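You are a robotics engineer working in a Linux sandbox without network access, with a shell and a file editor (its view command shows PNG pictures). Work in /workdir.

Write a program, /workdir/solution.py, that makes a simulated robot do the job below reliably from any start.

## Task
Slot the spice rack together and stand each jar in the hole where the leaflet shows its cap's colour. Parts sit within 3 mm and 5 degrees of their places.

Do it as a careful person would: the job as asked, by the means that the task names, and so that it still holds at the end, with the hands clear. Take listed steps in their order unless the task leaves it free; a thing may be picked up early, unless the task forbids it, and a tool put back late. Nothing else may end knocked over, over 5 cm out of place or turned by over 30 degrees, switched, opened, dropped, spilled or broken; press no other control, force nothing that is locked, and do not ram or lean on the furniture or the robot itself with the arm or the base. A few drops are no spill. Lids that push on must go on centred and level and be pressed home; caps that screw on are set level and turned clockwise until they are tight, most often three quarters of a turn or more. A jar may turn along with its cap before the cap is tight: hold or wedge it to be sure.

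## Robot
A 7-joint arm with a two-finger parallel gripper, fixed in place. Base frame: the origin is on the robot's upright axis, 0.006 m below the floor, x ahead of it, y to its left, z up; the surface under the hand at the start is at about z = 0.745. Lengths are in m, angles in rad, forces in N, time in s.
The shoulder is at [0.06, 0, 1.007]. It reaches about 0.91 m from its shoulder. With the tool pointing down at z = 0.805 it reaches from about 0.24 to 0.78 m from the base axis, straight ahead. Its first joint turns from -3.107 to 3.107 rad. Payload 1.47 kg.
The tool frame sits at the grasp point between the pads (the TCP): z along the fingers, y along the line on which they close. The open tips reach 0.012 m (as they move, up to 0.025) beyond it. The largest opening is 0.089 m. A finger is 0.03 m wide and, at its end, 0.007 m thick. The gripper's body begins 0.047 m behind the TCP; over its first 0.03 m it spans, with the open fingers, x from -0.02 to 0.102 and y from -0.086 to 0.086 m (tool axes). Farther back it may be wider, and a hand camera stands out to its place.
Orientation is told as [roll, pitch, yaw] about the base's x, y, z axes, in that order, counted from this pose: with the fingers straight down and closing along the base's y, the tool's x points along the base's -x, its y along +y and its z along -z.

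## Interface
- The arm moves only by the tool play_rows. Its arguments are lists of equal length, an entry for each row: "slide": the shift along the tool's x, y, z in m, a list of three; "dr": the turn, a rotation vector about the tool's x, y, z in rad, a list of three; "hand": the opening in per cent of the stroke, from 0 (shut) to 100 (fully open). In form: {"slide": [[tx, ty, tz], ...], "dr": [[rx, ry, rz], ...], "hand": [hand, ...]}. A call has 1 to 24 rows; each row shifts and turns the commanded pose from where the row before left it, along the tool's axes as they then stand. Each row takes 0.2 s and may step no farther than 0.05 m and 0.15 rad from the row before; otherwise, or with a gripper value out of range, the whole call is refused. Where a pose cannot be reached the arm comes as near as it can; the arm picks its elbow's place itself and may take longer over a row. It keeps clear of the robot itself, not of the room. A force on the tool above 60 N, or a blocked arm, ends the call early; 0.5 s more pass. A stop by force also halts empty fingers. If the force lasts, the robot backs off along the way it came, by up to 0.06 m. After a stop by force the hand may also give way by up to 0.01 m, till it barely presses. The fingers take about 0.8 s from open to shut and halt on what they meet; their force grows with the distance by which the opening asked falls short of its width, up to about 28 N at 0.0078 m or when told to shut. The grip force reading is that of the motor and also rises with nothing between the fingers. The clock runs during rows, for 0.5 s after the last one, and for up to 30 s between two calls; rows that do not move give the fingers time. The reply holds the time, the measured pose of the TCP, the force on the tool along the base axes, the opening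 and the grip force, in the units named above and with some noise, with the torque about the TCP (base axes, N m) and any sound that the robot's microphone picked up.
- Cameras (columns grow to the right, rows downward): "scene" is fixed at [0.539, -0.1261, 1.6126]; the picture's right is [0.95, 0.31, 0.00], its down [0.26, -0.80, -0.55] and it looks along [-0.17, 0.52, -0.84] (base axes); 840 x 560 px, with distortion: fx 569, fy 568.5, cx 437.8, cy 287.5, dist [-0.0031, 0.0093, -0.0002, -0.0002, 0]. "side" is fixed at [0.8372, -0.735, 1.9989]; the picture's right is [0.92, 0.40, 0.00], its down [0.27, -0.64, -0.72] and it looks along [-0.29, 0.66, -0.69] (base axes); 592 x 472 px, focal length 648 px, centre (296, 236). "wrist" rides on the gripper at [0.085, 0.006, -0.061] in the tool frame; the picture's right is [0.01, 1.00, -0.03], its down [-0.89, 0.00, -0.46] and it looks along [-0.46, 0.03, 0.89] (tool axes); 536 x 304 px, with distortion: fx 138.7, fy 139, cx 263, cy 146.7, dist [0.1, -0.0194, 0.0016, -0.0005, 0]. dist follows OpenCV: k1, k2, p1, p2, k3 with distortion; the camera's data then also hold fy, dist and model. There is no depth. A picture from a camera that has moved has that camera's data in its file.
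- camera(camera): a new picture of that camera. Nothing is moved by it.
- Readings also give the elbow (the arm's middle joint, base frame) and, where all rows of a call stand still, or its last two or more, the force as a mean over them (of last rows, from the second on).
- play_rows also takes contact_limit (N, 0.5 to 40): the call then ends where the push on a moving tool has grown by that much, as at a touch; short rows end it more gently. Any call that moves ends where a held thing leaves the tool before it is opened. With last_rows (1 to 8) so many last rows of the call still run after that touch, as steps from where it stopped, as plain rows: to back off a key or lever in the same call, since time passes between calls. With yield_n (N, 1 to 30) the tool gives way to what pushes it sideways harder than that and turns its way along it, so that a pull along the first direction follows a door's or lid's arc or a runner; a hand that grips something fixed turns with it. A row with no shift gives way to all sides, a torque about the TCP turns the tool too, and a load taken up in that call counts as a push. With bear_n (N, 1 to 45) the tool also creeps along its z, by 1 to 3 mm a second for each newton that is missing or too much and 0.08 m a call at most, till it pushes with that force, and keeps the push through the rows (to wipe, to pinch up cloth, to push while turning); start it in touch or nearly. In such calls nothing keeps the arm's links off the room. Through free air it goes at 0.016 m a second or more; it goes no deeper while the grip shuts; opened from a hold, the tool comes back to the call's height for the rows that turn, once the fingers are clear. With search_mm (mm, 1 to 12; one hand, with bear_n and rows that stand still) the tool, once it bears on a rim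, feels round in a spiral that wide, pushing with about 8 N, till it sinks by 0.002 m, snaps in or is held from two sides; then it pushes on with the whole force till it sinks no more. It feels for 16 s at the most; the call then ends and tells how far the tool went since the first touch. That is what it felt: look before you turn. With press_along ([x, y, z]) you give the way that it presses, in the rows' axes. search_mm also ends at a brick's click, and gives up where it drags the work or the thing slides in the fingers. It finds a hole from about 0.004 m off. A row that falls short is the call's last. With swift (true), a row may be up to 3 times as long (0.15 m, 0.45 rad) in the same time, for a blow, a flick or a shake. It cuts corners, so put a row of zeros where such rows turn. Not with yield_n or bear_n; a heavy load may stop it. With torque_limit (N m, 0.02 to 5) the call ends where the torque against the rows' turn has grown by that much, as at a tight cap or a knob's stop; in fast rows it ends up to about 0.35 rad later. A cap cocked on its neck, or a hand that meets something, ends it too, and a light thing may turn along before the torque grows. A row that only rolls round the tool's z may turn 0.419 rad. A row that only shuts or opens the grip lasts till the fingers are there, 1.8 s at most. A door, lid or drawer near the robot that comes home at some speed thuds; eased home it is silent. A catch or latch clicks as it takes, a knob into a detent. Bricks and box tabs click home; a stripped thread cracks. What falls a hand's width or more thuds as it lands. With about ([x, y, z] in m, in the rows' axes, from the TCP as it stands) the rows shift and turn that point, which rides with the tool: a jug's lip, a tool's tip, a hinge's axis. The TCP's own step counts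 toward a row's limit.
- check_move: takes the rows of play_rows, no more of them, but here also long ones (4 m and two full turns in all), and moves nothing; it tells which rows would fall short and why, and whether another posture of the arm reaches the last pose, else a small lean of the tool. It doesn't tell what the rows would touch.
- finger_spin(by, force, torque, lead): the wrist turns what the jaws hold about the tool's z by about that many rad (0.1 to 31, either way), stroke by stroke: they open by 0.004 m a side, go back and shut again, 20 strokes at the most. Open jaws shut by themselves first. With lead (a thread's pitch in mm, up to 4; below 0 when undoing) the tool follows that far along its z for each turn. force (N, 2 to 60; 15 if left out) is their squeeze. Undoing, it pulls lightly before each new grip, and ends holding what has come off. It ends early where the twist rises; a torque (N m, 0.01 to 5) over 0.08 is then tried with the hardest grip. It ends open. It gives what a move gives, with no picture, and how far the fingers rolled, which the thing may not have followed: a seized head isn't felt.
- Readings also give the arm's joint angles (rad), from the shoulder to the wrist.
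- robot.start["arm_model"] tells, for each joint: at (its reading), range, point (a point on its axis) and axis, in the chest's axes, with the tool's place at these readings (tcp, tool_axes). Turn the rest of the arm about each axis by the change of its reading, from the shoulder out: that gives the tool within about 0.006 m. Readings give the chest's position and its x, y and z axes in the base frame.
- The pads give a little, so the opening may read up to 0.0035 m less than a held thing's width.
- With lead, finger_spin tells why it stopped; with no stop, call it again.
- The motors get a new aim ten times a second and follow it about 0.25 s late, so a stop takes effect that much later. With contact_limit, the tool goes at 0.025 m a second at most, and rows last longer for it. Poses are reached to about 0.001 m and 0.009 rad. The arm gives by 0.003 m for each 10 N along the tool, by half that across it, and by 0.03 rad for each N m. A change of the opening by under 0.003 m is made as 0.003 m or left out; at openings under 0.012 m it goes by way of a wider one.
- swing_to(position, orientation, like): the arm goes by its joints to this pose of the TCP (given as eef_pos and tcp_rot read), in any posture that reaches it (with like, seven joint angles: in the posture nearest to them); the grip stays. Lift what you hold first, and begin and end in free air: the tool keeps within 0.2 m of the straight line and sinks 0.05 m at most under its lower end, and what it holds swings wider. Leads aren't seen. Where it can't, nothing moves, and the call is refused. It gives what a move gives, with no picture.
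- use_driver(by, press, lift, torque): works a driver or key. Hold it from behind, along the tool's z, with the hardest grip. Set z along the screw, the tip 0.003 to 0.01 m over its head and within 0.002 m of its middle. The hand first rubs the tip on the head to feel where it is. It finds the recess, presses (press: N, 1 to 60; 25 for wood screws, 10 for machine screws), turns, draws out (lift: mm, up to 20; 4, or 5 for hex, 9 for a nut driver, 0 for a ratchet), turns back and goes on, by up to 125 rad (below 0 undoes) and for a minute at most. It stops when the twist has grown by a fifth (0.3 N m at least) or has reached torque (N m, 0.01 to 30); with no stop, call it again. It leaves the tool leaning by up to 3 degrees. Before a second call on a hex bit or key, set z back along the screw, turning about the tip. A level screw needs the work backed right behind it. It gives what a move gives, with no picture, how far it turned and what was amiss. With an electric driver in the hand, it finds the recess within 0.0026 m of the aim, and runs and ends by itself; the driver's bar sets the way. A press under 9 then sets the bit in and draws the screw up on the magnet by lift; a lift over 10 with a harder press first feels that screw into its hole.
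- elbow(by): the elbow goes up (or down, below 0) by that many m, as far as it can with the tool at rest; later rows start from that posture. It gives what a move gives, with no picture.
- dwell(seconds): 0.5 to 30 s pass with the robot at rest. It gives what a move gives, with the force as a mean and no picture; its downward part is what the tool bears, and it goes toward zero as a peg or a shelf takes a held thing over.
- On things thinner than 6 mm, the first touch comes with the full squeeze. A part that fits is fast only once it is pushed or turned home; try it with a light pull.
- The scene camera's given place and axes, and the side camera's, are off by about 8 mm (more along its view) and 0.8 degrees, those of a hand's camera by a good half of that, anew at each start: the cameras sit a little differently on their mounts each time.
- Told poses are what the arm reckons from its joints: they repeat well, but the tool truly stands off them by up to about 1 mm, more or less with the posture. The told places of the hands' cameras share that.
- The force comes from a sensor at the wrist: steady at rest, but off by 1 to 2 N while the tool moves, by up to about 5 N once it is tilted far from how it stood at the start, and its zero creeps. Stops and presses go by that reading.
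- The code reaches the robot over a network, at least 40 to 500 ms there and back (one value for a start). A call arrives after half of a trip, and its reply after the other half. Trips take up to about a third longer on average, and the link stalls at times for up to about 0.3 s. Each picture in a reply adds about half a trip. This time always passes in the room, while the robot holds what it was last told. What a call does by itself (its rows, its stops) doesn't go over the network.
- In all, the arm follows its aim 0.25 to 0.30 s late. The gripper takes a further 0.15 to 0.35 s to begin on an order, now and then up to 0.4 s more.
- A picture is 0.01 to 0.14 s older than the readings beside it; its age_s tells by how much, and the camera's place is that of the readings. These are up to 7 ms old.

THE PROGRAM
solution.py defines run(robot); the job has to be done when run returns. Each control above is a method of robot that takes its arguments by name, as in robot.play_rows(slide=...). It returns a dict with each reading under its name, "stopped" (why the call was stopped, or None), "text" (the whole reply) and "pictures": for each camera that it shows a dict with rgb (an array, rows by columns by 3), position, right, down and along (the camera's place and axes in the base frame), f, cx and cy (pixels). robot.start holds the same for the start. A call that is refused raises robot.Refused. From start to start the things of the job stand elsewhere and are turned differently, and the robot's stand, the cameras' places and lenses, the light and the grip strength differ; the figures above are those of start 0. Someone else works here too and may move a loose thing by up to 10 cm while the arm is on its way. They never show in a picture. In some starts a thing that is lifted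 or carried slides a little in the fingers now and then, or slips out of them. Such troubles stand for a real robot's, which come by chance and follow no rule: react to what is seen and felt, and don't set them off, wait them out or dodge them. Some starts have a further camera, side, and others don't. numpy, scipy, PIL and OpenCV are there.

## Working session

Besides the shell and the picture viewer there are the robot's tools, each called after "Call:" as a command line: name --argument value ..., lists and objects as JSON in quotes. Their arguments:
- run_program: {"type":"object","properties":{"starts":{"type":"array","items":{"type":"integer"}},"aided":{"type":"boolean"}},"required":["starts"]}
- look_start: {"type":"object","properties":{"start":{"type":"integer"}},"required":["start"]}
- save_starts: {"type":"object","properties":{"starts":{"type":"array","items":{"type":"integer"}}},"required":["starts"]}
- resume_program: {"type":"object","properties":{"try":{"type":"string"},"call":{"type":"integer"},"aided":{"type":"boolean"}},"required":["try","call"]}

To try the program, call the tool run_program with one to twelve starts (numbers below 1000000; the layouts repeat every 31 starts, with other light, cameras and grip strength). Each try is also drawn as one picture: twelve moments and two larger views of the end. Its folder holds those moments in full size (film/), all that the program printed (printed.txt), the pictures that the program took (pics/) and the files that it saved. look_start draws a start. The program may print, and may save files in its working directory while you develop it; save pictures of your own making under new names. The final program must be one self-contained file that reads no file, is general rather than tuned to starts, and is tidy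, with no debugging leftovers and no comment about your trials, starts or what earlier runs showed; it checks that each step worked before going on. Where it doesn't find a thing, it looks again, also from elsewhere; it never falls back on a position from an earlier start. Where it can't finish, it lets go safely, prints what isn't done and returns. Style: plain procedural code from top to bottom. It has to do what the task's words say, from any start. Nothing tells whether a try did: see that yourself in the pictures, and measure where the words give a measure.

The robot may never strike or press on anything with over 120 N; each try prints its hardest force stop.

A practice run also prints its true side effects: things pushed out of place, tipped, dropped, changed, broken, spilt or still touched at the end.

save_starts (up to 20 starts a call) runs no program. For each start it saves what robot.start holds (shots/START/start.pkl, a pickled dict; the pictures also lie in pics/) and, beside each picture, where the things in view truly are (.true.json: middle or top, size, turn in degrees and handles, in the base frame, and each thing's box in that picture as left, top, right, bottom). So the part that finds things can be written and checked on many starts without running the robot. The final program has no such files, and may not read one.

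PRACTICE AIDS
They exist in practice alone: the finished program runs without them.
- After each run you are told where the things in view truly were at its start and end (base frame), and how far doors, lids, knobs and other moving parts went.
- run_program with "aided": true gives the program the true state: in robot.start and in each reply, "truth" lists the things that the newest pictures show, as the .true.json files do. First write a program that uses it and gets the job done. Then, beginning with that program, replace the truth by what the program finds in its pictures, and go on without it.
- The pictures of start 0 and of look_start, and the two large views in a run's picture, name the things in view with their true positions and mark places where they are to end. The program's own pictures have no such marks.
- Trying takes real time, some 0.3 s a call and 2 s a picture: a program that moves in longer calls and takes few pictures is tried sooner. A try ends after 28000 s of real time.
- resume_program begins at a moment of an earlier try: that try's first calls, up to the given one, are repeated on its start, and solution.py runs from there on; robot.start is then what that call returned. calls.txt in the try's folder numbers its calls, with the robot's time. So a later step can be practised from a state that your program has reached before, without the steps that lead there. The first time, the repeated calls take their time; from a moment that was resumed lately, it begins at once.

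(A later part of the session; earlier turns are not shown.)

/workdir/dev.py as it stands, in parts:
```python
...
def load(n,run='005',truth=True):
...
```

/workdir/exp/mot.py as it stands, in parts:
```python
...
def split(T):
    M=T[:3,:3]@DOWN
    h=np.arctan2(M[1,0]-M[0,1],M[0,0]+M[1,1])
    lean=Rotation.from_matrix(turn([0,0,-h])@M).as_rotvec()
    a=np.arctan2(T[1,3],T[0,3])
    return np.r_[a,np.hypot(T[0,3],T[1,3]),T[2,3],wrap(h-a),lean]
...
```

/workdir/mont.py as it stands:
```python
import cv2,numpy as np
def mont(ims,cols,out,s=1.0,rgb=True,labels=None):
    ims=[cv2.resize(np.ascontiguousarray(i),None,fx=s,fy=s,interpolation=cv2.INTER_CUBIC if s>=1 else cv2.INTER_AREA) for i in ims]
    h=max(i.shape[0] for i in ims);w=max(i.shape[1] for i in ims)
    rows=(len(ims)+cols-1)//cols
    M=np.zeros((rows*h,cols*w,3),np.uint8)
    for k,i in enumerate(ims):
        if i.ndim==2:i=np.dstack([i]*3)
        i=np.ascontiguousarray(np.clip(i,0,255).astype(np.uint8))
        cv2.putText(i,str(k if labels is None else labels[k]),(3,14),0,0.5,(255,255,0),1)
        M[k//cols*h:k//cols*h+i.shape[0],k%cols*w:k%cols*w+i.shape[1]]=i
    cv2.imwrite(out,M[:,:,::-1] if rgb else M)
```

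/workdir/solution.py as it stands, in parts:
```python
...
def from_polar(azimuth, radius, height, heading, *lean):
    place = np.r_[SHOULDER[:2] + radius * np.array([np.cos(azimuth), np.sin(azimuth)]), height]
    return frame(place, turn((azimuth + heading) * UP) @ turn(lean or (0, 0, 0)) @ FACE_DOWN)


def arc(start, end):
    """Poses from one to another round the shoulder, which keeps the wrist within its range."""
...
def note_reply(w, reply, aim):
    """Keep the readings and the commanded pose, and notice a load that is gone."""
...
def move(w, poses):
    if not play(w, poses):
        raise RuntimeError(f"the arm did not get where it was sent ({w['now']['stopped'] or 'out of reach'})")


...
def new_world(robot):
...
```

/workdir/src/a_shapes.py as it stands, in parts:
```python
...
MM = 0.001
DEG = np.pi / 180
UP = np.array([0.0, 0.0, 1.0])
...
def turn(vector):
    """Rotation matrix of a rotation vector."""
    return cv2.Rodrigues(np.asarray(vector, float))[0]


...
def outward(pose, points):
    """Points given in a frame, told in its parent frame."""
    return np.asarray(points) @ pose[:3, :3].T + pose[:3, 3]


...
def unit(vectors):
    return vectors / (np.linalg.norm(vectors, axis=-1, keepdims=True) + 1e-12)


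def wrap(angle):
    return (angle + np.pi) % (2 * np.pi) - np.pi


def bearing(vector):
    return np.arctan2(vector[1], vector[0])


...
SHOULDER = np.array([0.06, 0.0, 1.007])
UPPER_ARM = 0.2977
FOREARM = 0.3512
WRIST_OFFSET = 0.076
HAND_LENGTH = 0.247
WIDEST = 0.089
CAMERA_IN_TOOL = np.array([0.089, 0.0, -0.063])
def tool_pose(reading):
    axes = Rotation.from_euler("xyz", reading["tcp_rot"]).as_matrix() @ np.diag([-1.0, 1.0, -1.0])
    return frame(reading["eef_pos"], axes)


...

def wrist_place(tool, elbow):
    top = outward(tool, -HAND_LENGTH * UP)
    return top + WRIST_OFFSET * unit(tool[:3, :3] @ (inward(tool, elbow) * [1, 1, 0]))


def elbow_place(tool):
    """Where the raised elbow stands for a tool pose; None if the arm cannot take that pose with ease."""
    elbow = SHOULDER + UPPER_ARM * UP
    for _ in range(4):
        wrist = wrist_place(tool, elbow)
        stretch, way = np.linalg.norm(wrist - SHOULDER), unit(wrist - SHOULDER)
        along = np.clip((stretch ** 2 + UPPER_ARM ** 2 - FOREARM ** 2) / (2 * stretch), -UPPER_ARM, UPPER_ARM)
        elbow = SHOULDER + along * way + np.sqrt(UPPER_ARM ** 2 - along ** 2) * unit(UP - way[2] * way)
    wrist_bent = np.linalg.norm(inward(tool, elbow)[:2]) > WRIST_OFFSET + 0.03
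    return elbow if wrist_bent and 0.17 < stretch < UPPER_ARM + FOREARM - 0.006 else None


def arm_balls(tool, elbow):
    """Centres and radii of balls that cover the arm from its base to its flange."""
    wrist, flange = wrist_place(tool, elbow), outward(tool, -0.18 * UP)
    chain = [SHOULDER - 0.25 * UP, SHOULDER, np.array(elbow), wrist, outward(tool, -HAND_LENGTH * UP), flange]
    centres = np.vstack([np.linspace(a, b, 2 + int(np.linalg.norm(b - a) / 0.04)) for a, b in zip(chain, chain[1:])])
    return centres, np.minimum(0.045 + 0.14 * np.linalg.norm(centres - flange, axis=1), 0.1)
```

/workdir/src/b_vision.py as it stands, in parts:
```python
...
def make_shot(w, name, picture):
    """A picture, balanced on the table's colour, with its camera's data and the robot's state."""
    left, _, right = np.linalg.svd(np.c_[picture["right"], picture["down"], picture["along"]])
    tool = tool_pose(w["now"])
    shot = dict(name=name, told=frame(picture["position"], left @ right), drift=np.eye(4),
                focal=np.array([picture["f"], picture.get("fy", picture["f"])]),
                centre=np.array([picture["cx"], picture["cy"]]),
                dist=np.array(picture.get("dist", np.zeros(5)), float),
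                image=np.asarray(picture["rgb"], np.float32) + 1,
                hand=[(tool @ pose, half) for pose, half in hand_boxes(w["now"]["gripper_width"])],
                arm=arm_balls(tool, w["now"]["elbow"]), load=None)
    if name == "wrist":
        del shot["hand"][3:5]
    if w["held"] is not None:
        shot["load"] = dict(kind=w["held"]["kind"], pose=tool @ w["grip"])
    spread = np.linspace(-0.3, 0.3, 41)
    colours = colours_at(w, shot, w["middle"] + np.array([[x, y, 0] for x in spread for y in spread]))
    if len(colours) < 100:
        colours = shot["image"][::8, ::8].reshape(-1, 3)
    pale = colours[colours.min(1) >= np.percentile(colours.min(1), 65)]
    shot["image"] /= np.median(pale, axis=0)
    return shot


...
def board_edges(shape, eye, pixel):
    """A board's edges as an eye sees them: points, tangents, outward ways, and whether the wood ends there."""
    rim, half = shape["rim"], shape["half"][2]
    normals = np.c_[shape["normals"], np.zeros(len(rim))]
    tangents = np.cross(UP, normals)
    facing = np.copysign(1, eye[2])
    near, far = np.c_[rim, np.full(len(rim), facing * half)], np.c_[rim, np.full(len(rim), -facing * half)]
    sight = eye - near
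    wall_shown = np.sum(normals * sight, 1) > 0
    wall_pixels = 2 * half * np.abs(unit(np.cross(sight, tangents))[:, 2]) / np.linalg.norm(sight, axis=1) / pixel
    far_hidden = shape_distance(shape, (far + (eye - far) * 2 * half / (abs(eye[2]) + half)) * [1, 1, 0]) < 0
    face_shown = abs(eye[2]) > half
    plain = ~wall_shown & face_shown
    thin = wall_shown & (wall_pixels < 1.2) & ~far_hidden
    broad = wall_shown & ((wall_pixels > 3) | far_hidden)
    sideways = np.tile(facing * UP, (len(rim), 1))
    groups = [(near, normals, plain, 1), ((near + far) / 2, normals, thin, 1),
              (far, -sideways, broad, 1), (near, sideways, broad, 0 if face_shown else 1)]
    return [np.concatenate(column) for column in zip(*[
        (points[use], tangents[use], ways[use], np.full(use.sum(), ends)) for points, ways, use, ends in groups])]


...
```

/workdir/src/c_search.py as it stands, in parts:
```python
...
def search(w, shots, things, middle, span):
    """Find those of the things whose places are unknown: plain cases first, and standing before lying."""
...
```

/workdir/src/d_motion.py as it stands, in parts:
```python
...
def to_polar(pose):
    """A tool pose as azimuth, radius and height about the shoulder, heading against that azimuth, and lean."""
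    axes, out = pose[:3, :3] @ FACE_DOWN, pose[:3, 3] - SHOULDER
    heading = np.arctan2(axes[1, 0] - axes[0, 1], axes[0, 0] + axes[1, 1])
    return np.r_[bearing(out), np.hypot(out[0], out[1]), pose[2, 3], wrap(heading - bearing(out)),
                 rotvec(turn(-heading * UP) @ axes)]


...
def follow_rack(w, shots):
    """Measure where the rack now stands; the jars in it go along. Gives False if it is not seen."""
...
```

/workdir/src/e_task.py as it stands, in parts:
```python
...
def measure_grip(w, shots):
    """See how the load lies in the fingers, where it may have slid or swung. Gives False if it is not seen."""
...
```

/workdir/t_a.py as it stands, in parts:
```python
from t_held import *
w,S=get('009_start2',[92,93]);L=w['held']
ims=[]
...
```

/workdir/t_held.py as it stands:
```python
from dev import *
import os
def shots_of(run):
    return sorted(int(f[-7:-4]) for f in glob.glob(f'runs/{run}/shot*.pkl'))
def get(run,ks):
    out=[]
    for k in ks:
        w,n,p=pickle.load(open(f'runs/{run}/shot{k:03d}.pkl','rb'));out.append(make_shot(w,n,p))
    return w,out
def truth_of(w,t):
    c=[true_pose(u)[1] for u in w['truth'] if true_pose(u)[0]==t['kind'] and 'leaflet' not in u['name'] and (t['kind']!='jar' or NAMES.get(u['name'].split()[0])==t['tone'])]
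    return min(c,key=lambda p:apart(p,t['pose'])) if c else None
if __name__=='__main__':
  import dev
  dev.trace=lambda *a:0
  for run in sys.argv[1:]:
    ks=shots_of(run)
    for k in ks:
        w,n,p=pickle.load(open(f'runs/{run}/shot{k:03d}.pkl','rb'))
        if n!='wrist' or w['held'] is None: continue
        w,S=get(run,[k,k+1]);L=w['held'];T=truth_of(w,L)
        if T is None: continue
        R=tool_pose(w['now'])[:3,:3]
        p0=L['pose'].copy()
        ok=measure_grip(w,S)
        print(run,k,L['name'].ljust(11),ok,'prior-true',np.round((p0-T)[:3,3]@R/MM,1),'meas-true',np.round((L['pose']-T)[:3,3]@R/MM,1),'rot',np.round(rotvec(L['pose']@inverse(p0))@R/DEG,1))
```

View /workdir/v/a.png

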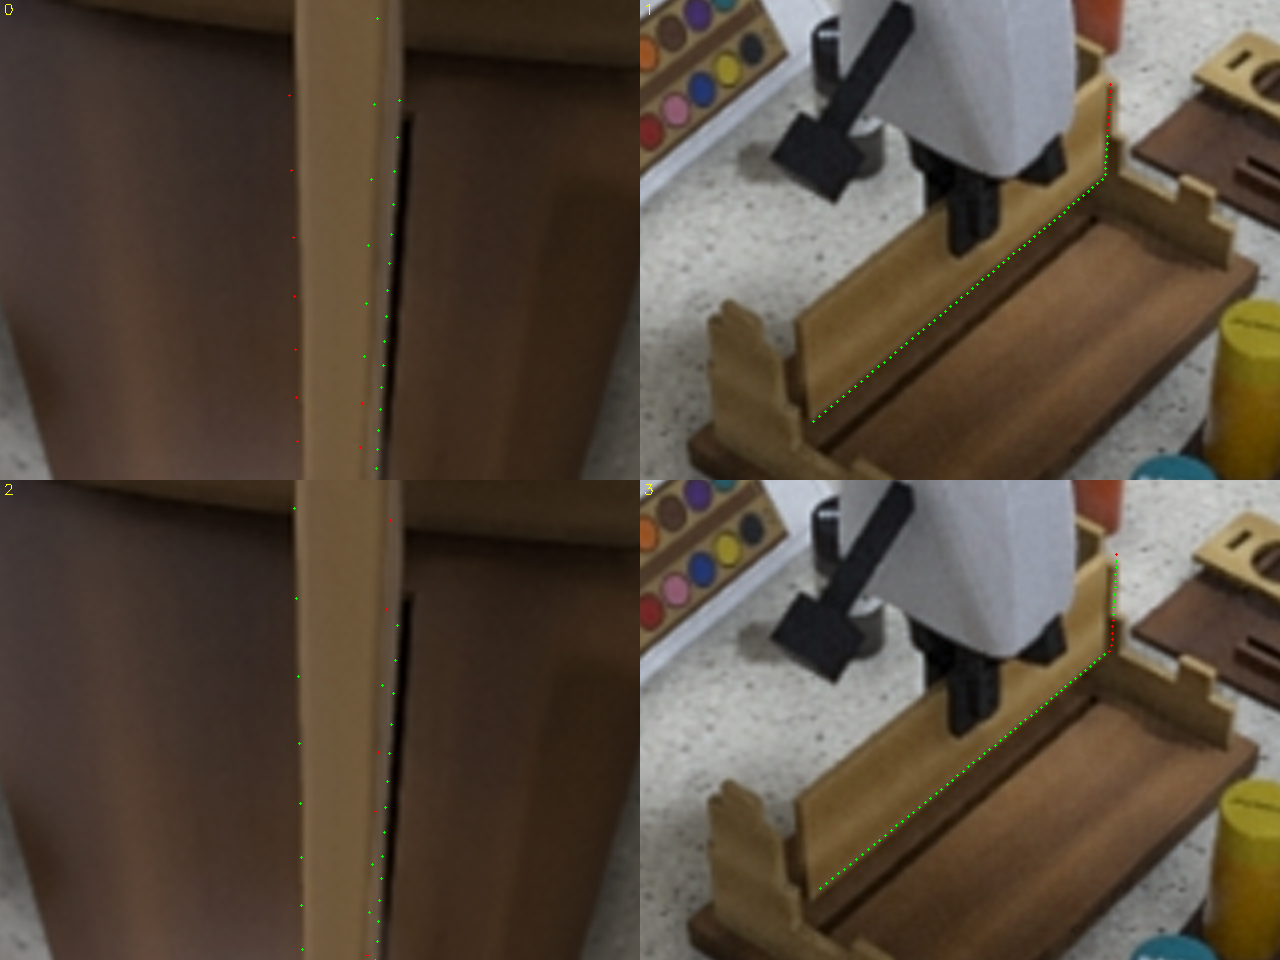

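```bash
cd /workdir && cat > t_b.py <<'EOF'
import dev
from t_held import *
dev.trace=lambda *a:0
src=open('src/b_vision.py').read()
cases=[]
for run in ['009_start2','009_start6','009_start13','009_start3']:
    for k in shots_of(run):
        w,n,p=pickle.load(open(f'runs/{run}/shot{k:03d}.pkl','rb'))
        if n=='wrist' and w['held'] is not None: cases.append((run,k,w['held']['kind']))
for a,b in [(1.2,3),(2,2),(1.2,1.2),(3,3)]:
    exec(src.replace('wall_pixels < 1.2','wall_pixels < %s'%a).replace('wall_pixels > 3','wall_pixels > %s'%b),dev.__dict__)
    E={};F=[]
    for run,k,kind in cases:
        w,S=get(run,[k,k+1]);L=w['held'];T=truth_of(w,L)
        if T is None: continue
        R=tool_pose(w['now'])[:3,:3]
        if kind!='jar':
            dev.measure_grip(w,S);E.setdefault(kind,[]).append((L['pose']-T)[:3,3]@R/MM)
        if run!='009_start3':
            dev.follow_rack(w,S);F.append((w['foot']['pose']-truth_of(w,w['foot']))[:3,3]@w['foot']['pose'][:3,:3]/MM)
    print(a,b,{k:np.round(np.sqrt(np.mean(np.square(v),0)),2).tolist() for k,v in E.items()},'foot',np.round(np.sqrt(np.mean(np.square(F),0)),2),np.round(np.mean(F,0),2))
EOF
time python3 t_b.py
```

```text
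1.2 3 {'side': [0.68, 0.58, 1.24], 'riser': [3.68, 0.25, 1.29], 'shelf': [0.51, 0.42, 0.36], 'holder': [0.73, 0.37, 0.69]} foot [0.81 0.46 0.61] [ 0.51 -0.16  0.42]
2 2 {'side': [0.7, 0.58, 1.15], 'riser': [1.81, 0.3, 1.86], 'shelf': [1.07, 0.45, 0.37], 'holder': [0.69, 0.35, 0.76]} foot [0.82 0.49 0.62] [ 0.58 -0.2   0.43]
1.2 1.2 {'side': [0.43, 0.57, 1.23], 'riser': [1.69, 0.3, 1.86], 'shelf': [0.96, 0.45, 0.35], 'holder': [0.69, 0.36, 0.77]} foot [0.79 0.46 0.62] [ 0.54 -0.18  0.43]
3 3 {'side': [0.88, 0.59, 1.27], 'riser': [2.26, 0.22, 1.69], 'shelf': [0.5, 0.35, 0.36], 'holder': [0.78, 0.38, 0.63]} foot [0.92 0.51 0.62] [ 0.59 -0.23  0.43]
real	2m6.036s
user	2m5.665s
sys	0m0.298s
```

```bash
cd /workdir && python3 - <<'EOF'
import re
def sub(f,a,b):
    s=open(f).read(); assert s.count(a)==1,(f,a,s.count(a)); open(f,'w').write(s.replace(a,b))
def func(f,name,new):
    s=open(f).read()
    m=re.search(r'^def %s\(.*?(?=^\S|\Z)'%name,s[:],re.S|re.M)
    i=m.start(); m2=re.search(r'\n\n\n(?=\S)|\Z',s[i:]); j=i+m2.start()
    open(f,'w').write(s[:i]+new.strip('\n')+(s[j:] if m2.group() else '\n'))
open('ed.py','w').write('''import re
F={k:'/workdir/src/'+v for k,v in dict(a='a_shapes.py',b='b_vision.py',c='c_search.py',d='d_motion.py',e='e_task.py').items()};F['h']='/workdir/harness.py'
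def sub(f,a,b):
    f=F[f];s=open(f).read(); assert s.count(a)==1,(f,a,s.count(a)); open(f,'w').write(s.replace(a,b))
def func(f,name,new):
    f=F[f];s=open(f).read()
    i=s.index('\\ndef %s('%name)+1; m=re.search(r'\\n\\n\\n(?=\\S)|\\Z',s[i:]); j=i+m.start()
    if not new.strip(): open(f,'w').write(s[:i]+s[j+3:] if m.group() else s[:i-2]); return
    open(f,'w').write(s[:i]+new.strip('\\n')+(s[j:] if m.group() else '\\n'))
''')
EOF
python3 - <<'EOF'
import sys; sys.path.insert(0,'/workdir')
from ed import *
sub('b','''    thin = wall_shown & (wall_pixels < 1.2) & ~far_hidden
    broad = wall_shown & ((wall_pixels > 3) | far_hidden)
''','''    thin = wall_shown & (wall_pixels < 1.3) & ~far_hidden
    broad = wall_shown & ~thin
''')
sub('a','WRIST_OFFSET = 0.076','FOREARM_CRANK = 12.75 * DEG\nWRIST_OFFSET = 0.076')
sub('a','HAND_LENGTH = 0.247','HAND_LENGTH = 0.247\nFULL_STRETCH = UPPER_ARM + FOREARM - 0.006')
func('a','wrist_place','''
def forearm(tool, elbow, wrist):
    """From a guess of the wrist's place: a better one, the forearm's own axis, and the elbow's axis."""
    hinge = unit(cross(wrist - elbow, SHOULDER - elbow))
    along = turn(FOREARM_CRANK * hinge) @ unit(wrist - elbow)
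    return outward(tool, -HAND_LENGTH * UP - WRIST_OFFSET * unit(along @ tool[:3, :3] * [1, 1, 0])), along, hinge
''')
func('a','elbow_place','''
def posture(tool):
    """How the arm stands for a tool pose with its elbow raised.

    Gives the elbow's place, the distance from shoulder to wrist, how far the wrist is bent
    down from the forearm's axis (as a sine), and the angle of the last joint.
    """
    wrist = outward(tool, -HAND_LENGTH * UP)
    for _ in range(4):
        stretch, way = np.linalg.norm(wrist - SHOULDER), unit(wrist - SHOULDER)
        ahead = np.clip((stretch ** 2 + UPPER_ARM ** 2 - FOREARM ** 2) / (2 * stretch * UPPER_ARM), -0.999, 0.999)
        elbow = SHOULDER + UPPER_ARM * (ahead * way + np.sqrt(1 - ahead ** 2) * unit(UP - way[2] * way))
        wrist, along, hinge = forearm(tool, elbow, wrist)
    return elbow, stretch, cross(hinge, along) @ tool[:3, 2], bearing(along @ tool[:3, :3])
''')
sub('a','''    wrist, flange = wrist_place(tool, elbow), outward(tool, -0.18 * UP)
    chain = [SHOULDER - 0.25 * UP, SHOULDER, np.array(elbow), wrist, outward(tool, -HAND_LENGTH * UP), flange]
''','''    top, flange = outward(tool, [-HAND_LENGTH * UP, -0.18 * UP])
    chain = [SHOULDER - 0.25 * UP, SHOULDER, elbow, forearm(tool, elbow, top)[0], top, flange]
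''')
sub('a','''def wrap(angle):''','''def cross(a, b):
    return np.array([a[1] * b[2] - a[2] * b[1], a[2] * b[0] - a[0] * b[2], a[0] * b[1] - a[1] * b[0]])


def wrap(angle):''')
sub('b','arm_balls(tool, w["now"]["elbow"])','arm_balls(tool, np.array(w["now"]["elbow"]))')
EOF
cat > t_a.py <<'EOF'
from t_held import *
for run in ['009_start2','009_start13']:
  for k in shots_of(run)[::9]:
    w,n,p=pickle.load(open(f'runs/{run}/shot{k:03d}.pkl','rb'))
    q=np.array(w['now']['joint angles']);T=tool_pose(w['now']);e,s,b,t=posture(T)
    print(k,q,'pol',np.round(to_polar(T)[1:6],2),'bend %.2f/%.2f twist %.2f'%(b,np.sin(q[5])*np.cos(q[4]),t),np.round((e-w['now']['elbow'])*1000))
t=time.time()
for i in range(1000):posture(T)
print(time.time()-t)
EOF
python3 t_a.py
```

```text
0 [ 1.655 -0.607 -1.11   2.197 -0.56   1.292 -2.34 ] pol [ 0.41  0.98  2.81 -0.    0.  ] bend 0.91/0.81 twist 2.81 [-72. 140.  44.]
20 [ 1.274  0.319 -0.705  1.878 -0.278  1.077  1.799] pol [ 0.52  0.93 -1.54 -0.   -0.45] bend 0.80/0.85 twist -1.95 [ 30. -39.   4.]
37 [ 1.023  0.62  -0.321  1.623  0.236  0.934 -2.51 ] pol [ 0.6   0.83  2.37 -0.   -0.  ] bend 0.79/0.78 twist 2.37 [ 27. -28.   4.]
64 [ 0.806  0.309  0.173  2.073 -0.079  0.764 -2.1  ] pol [ 0.51  0.83  2.16 -0.    0.  ] bend 0.69/0.69 twist 2.16 [-11.   8.   1.]
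88 [ 0.429  0.072 -0.394  2.527  0.063  0.553  0.051] pol [ 0.39  0.8  -0.1   0.    0.01] bend 0.52/0.52 twist -0.09 [-0. -9. -0.]
151 [ 1.038  0.892 -0.131  1.023  0.112  1.232  0.911] pol [ 0.69  0.86 -0.96  0.    0.  ] bend 0.94/0.94 twist -0.96 [10. -7.  0.]
178 [ 0.929  0.62  -0.054  1.482  0.037  1.045  0.846] pol [ 0.62  0.86 -0.87 -0.    0.  ] bend 0.87/0.86 twist -0.87 [ 4. -4.  0.]
203 [ 0.267 -0.148 -0.36   2.524 -0.077  0.759  0.009] pol [ 0.38  0.86  0.05 -0.   -0.  ] bend 0.69/0.69 twist 0.05 [ 1. 15.  1.]
226 [ 0.747 -0.29  -0.141  2.623 -0.059  0.801  0.133] pol [ 0.34  0.87 -0.08 -0.   -0.  ] bend 0.72/0.72 twist -0.09 [-7. 10. -0.]
246 [ 0.888  0.059  0.042  2.475 -0.009  0.607 -0.581] pol [ 0.41  0.81  0.59 -0.   -0.  ] bend 0.57/0.57 twist 0.58 [-0.  1.  1.]
265 [ 0.239  0.817 -0.431  1.477  0.548  0.599 -0.375] pol [ 0.71  0.82  0.04  0.   -0.35] bend 0.50/0.48 twist 0.08 [ -5. -60.  11.]
289 [ 0.445  0.267 -0.115  1.78   0.033  1.1   -1.237] pol [0.54 0.94 1.21 0.   0.  ] bend 0.89/0.89 twist 1.21 [ 2. -7.  0.]
308 [ 0.433  0.216 -0.183  1.854  0.04   1.073 -1.138] pol [ 0.53  0.94  1.11 -0.    0.  ] bend 0.88/0.88 twist 1.11 [ 2. -9.  0.]
333 [ 0.555  0.319  0.075  1.847 -0.012  0.974 -1.785] pol [ 0.55  0.89  1.79 -0.   -0.01] bend 0.83/0.83 twist 1.80 [-3.  5. -0.]
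352 [ 0.564  0.019 -0.122  2.384  1.375  0.511 -1.941] pol [ 0.51  0.9   0.65 -0.01 -0.78] bend 0.10/0.10 twist 1.94 [ 1. -1.  0.]
372 [ 0.347 -0.3    0.173  2.941 -1.84   0.468  2.461] pol [ 0.33  0.82 -0.57 -0.   -0.79] bend -0.13/-0.12 twist -2.43 [  7. -14.   1.]
0 [ 1.401 -0.337  0.     2.162  0.     1.316 -1.74 ] pol [ 0.38  1.04  1.74 -0.   -0.  ] bend 0.97/0.97 twist 1.74 [ 0. -1. -0.]
17 [ 1.686  0.726 -0.901  1.52   0.113  1.124  1.529] pol [ 0.61  0.91 -1.53 -0.   -0.44] bend 0.83/0.90 twist -1.88 [ 84. -55.  28.]
34 [ 1.169  0.572 -0.016  1.609  0.012  0.962 -2.805] pol [ 0.6   0.85  2.8  -0.   -0.  ] bend 0.82/0.82 twist 2.80 [ 2. -1.  0.]
60 [ 1.257  0.04   0.009  2.143  0.002  0.963 -2.693] pol [ 0.46  0.92  2.69 -0.   -0.  ] bend 0.82/0.82 twist 2.69 [ 0.  0. -0.]
84 [ 1.197 -0.035 -0.34   2.334 -0.012  0.845 -1.417] pol [ 0.43  0.88  1.43  0.   -0.  ] bend 0.75/0.75 twist 1.43 [-3.  2. -0.]
111 [ 1.759  0.675 -0.503  1.428  0.339  1.127  0.312] pol [ 0.63  0.88 -0.5  -0.    0.  ] bend 0.89/0.85 twist -0.50 [ 53. -11.   9.]
144 [ 1.379 -0.3   -0.496  2.576 -0.192  0.84  -1.36 ] pol [ 0.35  0.88  1.51 -0.    0.  ] bend 0.74/0.73 twist 1.51 [-34.  26.   3.]
171 [ 1.815  0.564 -0.656  1.656  0.384  1.056  0.197] pol [ 0.59  0.88 -0.44 -0.    0.  ] bend 0.84/0.81 twist -0.44 [ 66. -22.  12.]
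194 [ 0.757  1.1   -0.496  1.016  0.836  0.372 -0.456] pol [ 0.84  0.89  0.01 -0.   -0.79] bend 0.25/0.24 twist 0.00 [ 25. -50.  17.]
214 [ 1.054 -0.173 -0.74   2.651 -0.202  0.625  0.119] pol [ 0.35  0.82  0.03 -0.   -0.  ] bend 0.58/0.57 twist 0.03 [-12.  33.   2.]
233 [ 1.143  0.445 -0.733  2.007  0.396  0.831 -0.499] pol [ 0.52  0.83  0.23 -0.   -0.  ] bend 0.70/0.68 twist 0.22 [ 32. -67.  11.]
256 [ 1.127  0.579 -0.536  1.347  0.3    1.286 -1.738] pol [ 0.62  0.96  1.57 -0.01 -0.  ] bend 0.95/0.92 twist 1.57 [ 31. -37.   8.]
275 [ 1.246  0.693 -0.864  1.319  0.52   1.356  1.213] pol [ 0.62  0.96 -1.5   0.   -0.  ] bend 0.95/0.85 twist -1.50 [ 45. -68.  22.]
300 [ 1.119  0.367 -0.147  1.73   0.063  1.051 -2.239] pol [ 0.56  0.91  2.2  -0.   -0.  ] bend 0.87/0.87 twist 2.20 [10. -7.  0.]
322 [ 2.773 -0.452 -1.988  2.1    0.489  0.661 -1.634] pol [ 0.55  0.92  1.07 -0.   -0.74] bend 0.45/0.54 twist 1.93 [-65.  79.  21.]
356 [ 0.78   0.86  -0.309  1.079  0.621  1.194 -1.524] pol [ 0.7   0.89  1.18 -0.   -0.35] bend 0.84/0.76 twist 1.43 [ 15. -24.   5.]
375 [ 1.026  0.565 -0.644  1.724  0.527  0.648 -0.3  ] pol [ 0.66  0.9  -0.03  0.01 -0.35] bend 0.54/0.52 twist -0.04 [ 32. -66.  13.]
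0.1847705841064453
```

```bash
cd /workdir && cat src/*.py > solution.py && cat >> solution.py <<'EOF'

def trace(*a): pass
def run(robot):
    w = new_world(robot)
    az = to_polar(w["aim"])[0]
    for k, pol in enumerate([(az, .45, 1.05, 0), (az-.8, .6, 1.0, 2.5), (az-.3, .4, 1.0, -2.5), (az-.9, .65, 1.0, 0)]):
        move(w, arc(w["aim"], from_polar(*pol)))
        print(k, w["now"]["time"], w["now"]["joint angles"], w["now"]["elbow"], w["now"]["eef_pos"], w["now"]["tcp_rot"])
        if k:
          for i in range(2):
            try:
                r = robot.elbow(by=0.1)
                print('  ->', r["time"], r["joint angles"], r["elbow"], r["eef_pos"], r["tcp_rot"], r["stopped"], [l for l in r["text"].split("\n") if ':' not in l or 'elbow' in l][:2])
                note_reply(w, r, w["aim"])
            except robot.Refused as e: print('refused', e)
    raise SystemError("test only")
EOF
```

```text
(no output)
```

Call:
run_program --starts '[0]' --aided true

```text
start 0: the program crashed; ended at 25 s after 11 calls; force stops 0; side effects: none; picture: runs/010_start0/film.png
truly, at the start (base frame, m): spice rack foot middle [0.363, 0.431, 0.754], turned -33.0 degrees; stepped side middle [0.149, 0.483, 0.802], turned 140.0 degrees; jar holder middle [0.227, 0.288, 0.763], turned -58.0 degrees; stepped side middle [0.238, 0.589, 0.802], turned 140.0 degrees; jar holder middle [0.151, 0.575, 0.763], turned -137.0 degrees; riser board middle [0.277, 0.354, 0.781], turned 140.0 degrees; step shelf middle [0.09, 0.619, 0.763], turned -133.0 degrees; pepper jar middle [0.512, 0.482, 0.785], turned 39.0 degrees; chilli jar middle [0.467, 0.048, 0.785], turned -75.0 degrees; cumin jar middle [0.447, 0.135, 0.793], turned 73.0 degrees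; turmeric jar middle [0.431, 0.24, 0.793], turned -87.0 degrees; ginger jar middle [0.476, 0.211, 0.793], turned 127.0 degrees; paprika jar middle [0.668, 0.288, 0.785], turned -24.0 degrees; garlic jar middle [0.505, 0.327, 0.793], turned -47.0 degrees; salt jar middle [0.396, 0.199, 0.793], turned -2.0 degrees; basil jar middle [0.341, 0.112, 0.785], turned 62.0 degrees
truly, at the end (base frame, m): spice rack foot middle [0.363, 0.431, 0.754], turned -33.0 degrees; stepped side middle [0.149, 0.483, 0.802], turned 140.0 degrees; jar holder middle [0.227, 0.288, 0.763], turned -58.0 degrees; stepped side middle [0.238, 0.589, 0.802], turned 140.0 degrees; jar holder middle [0.151, 0.575, 0.763], turned -137.0 degrees; riser board middle [0.277, 0.354, 0.781], turned 140.0 degrees; step shelf middle [0.09, 0.619, 0.763], turned -133.0 degrees; pepper jar middle [0.512, 0.482, 0.785], turned 39.0 degrees; chilli jar middle [0.467, 0.048, 0.785], turned -75.0 degrees; cumin jar middle [0.447, 0.135, 0.793], turned 73.0 degrees; turmeric jar middle [0.431, 0.24, 0.793], turned -87.0 degrees; ginger jar middle [0.476, 0.211, 0.793], turned 127.0 degrees; paprika jar middle [0.668, 0.288, 0.785], turned -24.0 degrees; garlic jar middle [0.505, 0.327, 0.793], turned -47.0 degrees; salt jar middle [0.396, 0.199, 0.793], turned -2.0 degrees; basil jar middle [0.341, 0.112, 0.785], turned 62.0 degrees
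0 3.2 [1.449, -0.099, 0.169, 1.911, 0.017, 1.328, -0.016] [0.054, 0.023, 1.304] [0.035, 0.4499, 1.0498] [0.0, 0.0, -1.513]
1 6.9 [0.873, 0.45, -0.059, 1.346, 0.024, 1.351, -2.515] [0.175, 0.1319, 1.248] [0.4667, 0.4426, 1.0002] [-0.003, 0.002, 0.185]
  -> 7.8 [0.873, 0.45, -0.061, 1.346, 0.024, 1.351, -2.515] [0.175, 0.1319, 1.248] [0.4671, 0.4422, 1.0001] [-0.003, 0.002, 0.185] None ['elbow: [0.175, 0.1319, 1.248]']
  -> 8.8 [0.873, 0.45, -0.061, 1.346, 0.024, 1.351, -2.515] [0.175, 0.1319, 1.248] [0.4671, 0.4422, 1.0001] [-0.003, 0.002, 0.185] None ['elbow: [0.175, 0.1319, 1.248]']
2 17.0 [1.314, -0.255, 0.01, 2.21, 0.002, 1.187, 2.498] [0.0542, -0.0221, 1.3039] [0.1571, 0.3875, 1.0007] [-0.002, 0.0, 1.967]
  -> 18.0 [1.314, -0.255, 0.01, 2.21, 0.002, 1.187, 2.498] [0.0542, -0.0221, 1.3039] [0.1572, 0.3876, 1.0007] [0.0, 0.0, 1.967] None ['elbow: [0.0542, -0.0221, 1.3039]']
  -> 18.9 [1.314, -0.255, 0.01, 2.21, 0.002, 1.187, 2.498] [0.0542, -0.0221, 1.3039] [0.1572, 0.3876, 1.0007] [0.0, 0.0, 1.967] None ['elbow: [0.0542, -0.0221, 1.3039]']
3 22.8 [0.799, 0.696, -0.134, 0.963, 0.084, 1.491, -0.044] [0.2239, 0.1581, 1.1988] [0.5462, 0.4323, 0.9999] [0.002, -0.003, -2.409]
  -> 23.7 [0.801, 0.695, -0.134, 0.963, 0.084, 1.491, -0.044] [0.2239, 0.1581, 1.1988] [0.5461, 0.4323, 1.0] [0.002, -0.003, -2.409] None ['elbow: [0.2239, 0.1581, 1.1988]']
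  -> 24.6 [0.801, 0.695, -0.134, 0.963, 0.084, 1.491, -0.044] [0.2239, 0.1581, 1.1988] [0.5461, 0.4323, 0.9999] [0.002, -0.003, -2.409] None ['elbow: [0.2239, 0.1581, 1.1988]']
Traceback (most recent call last):
  File "solution.py", line 1473, in run
    raise SystemError("test only")
SystemError: test only
```

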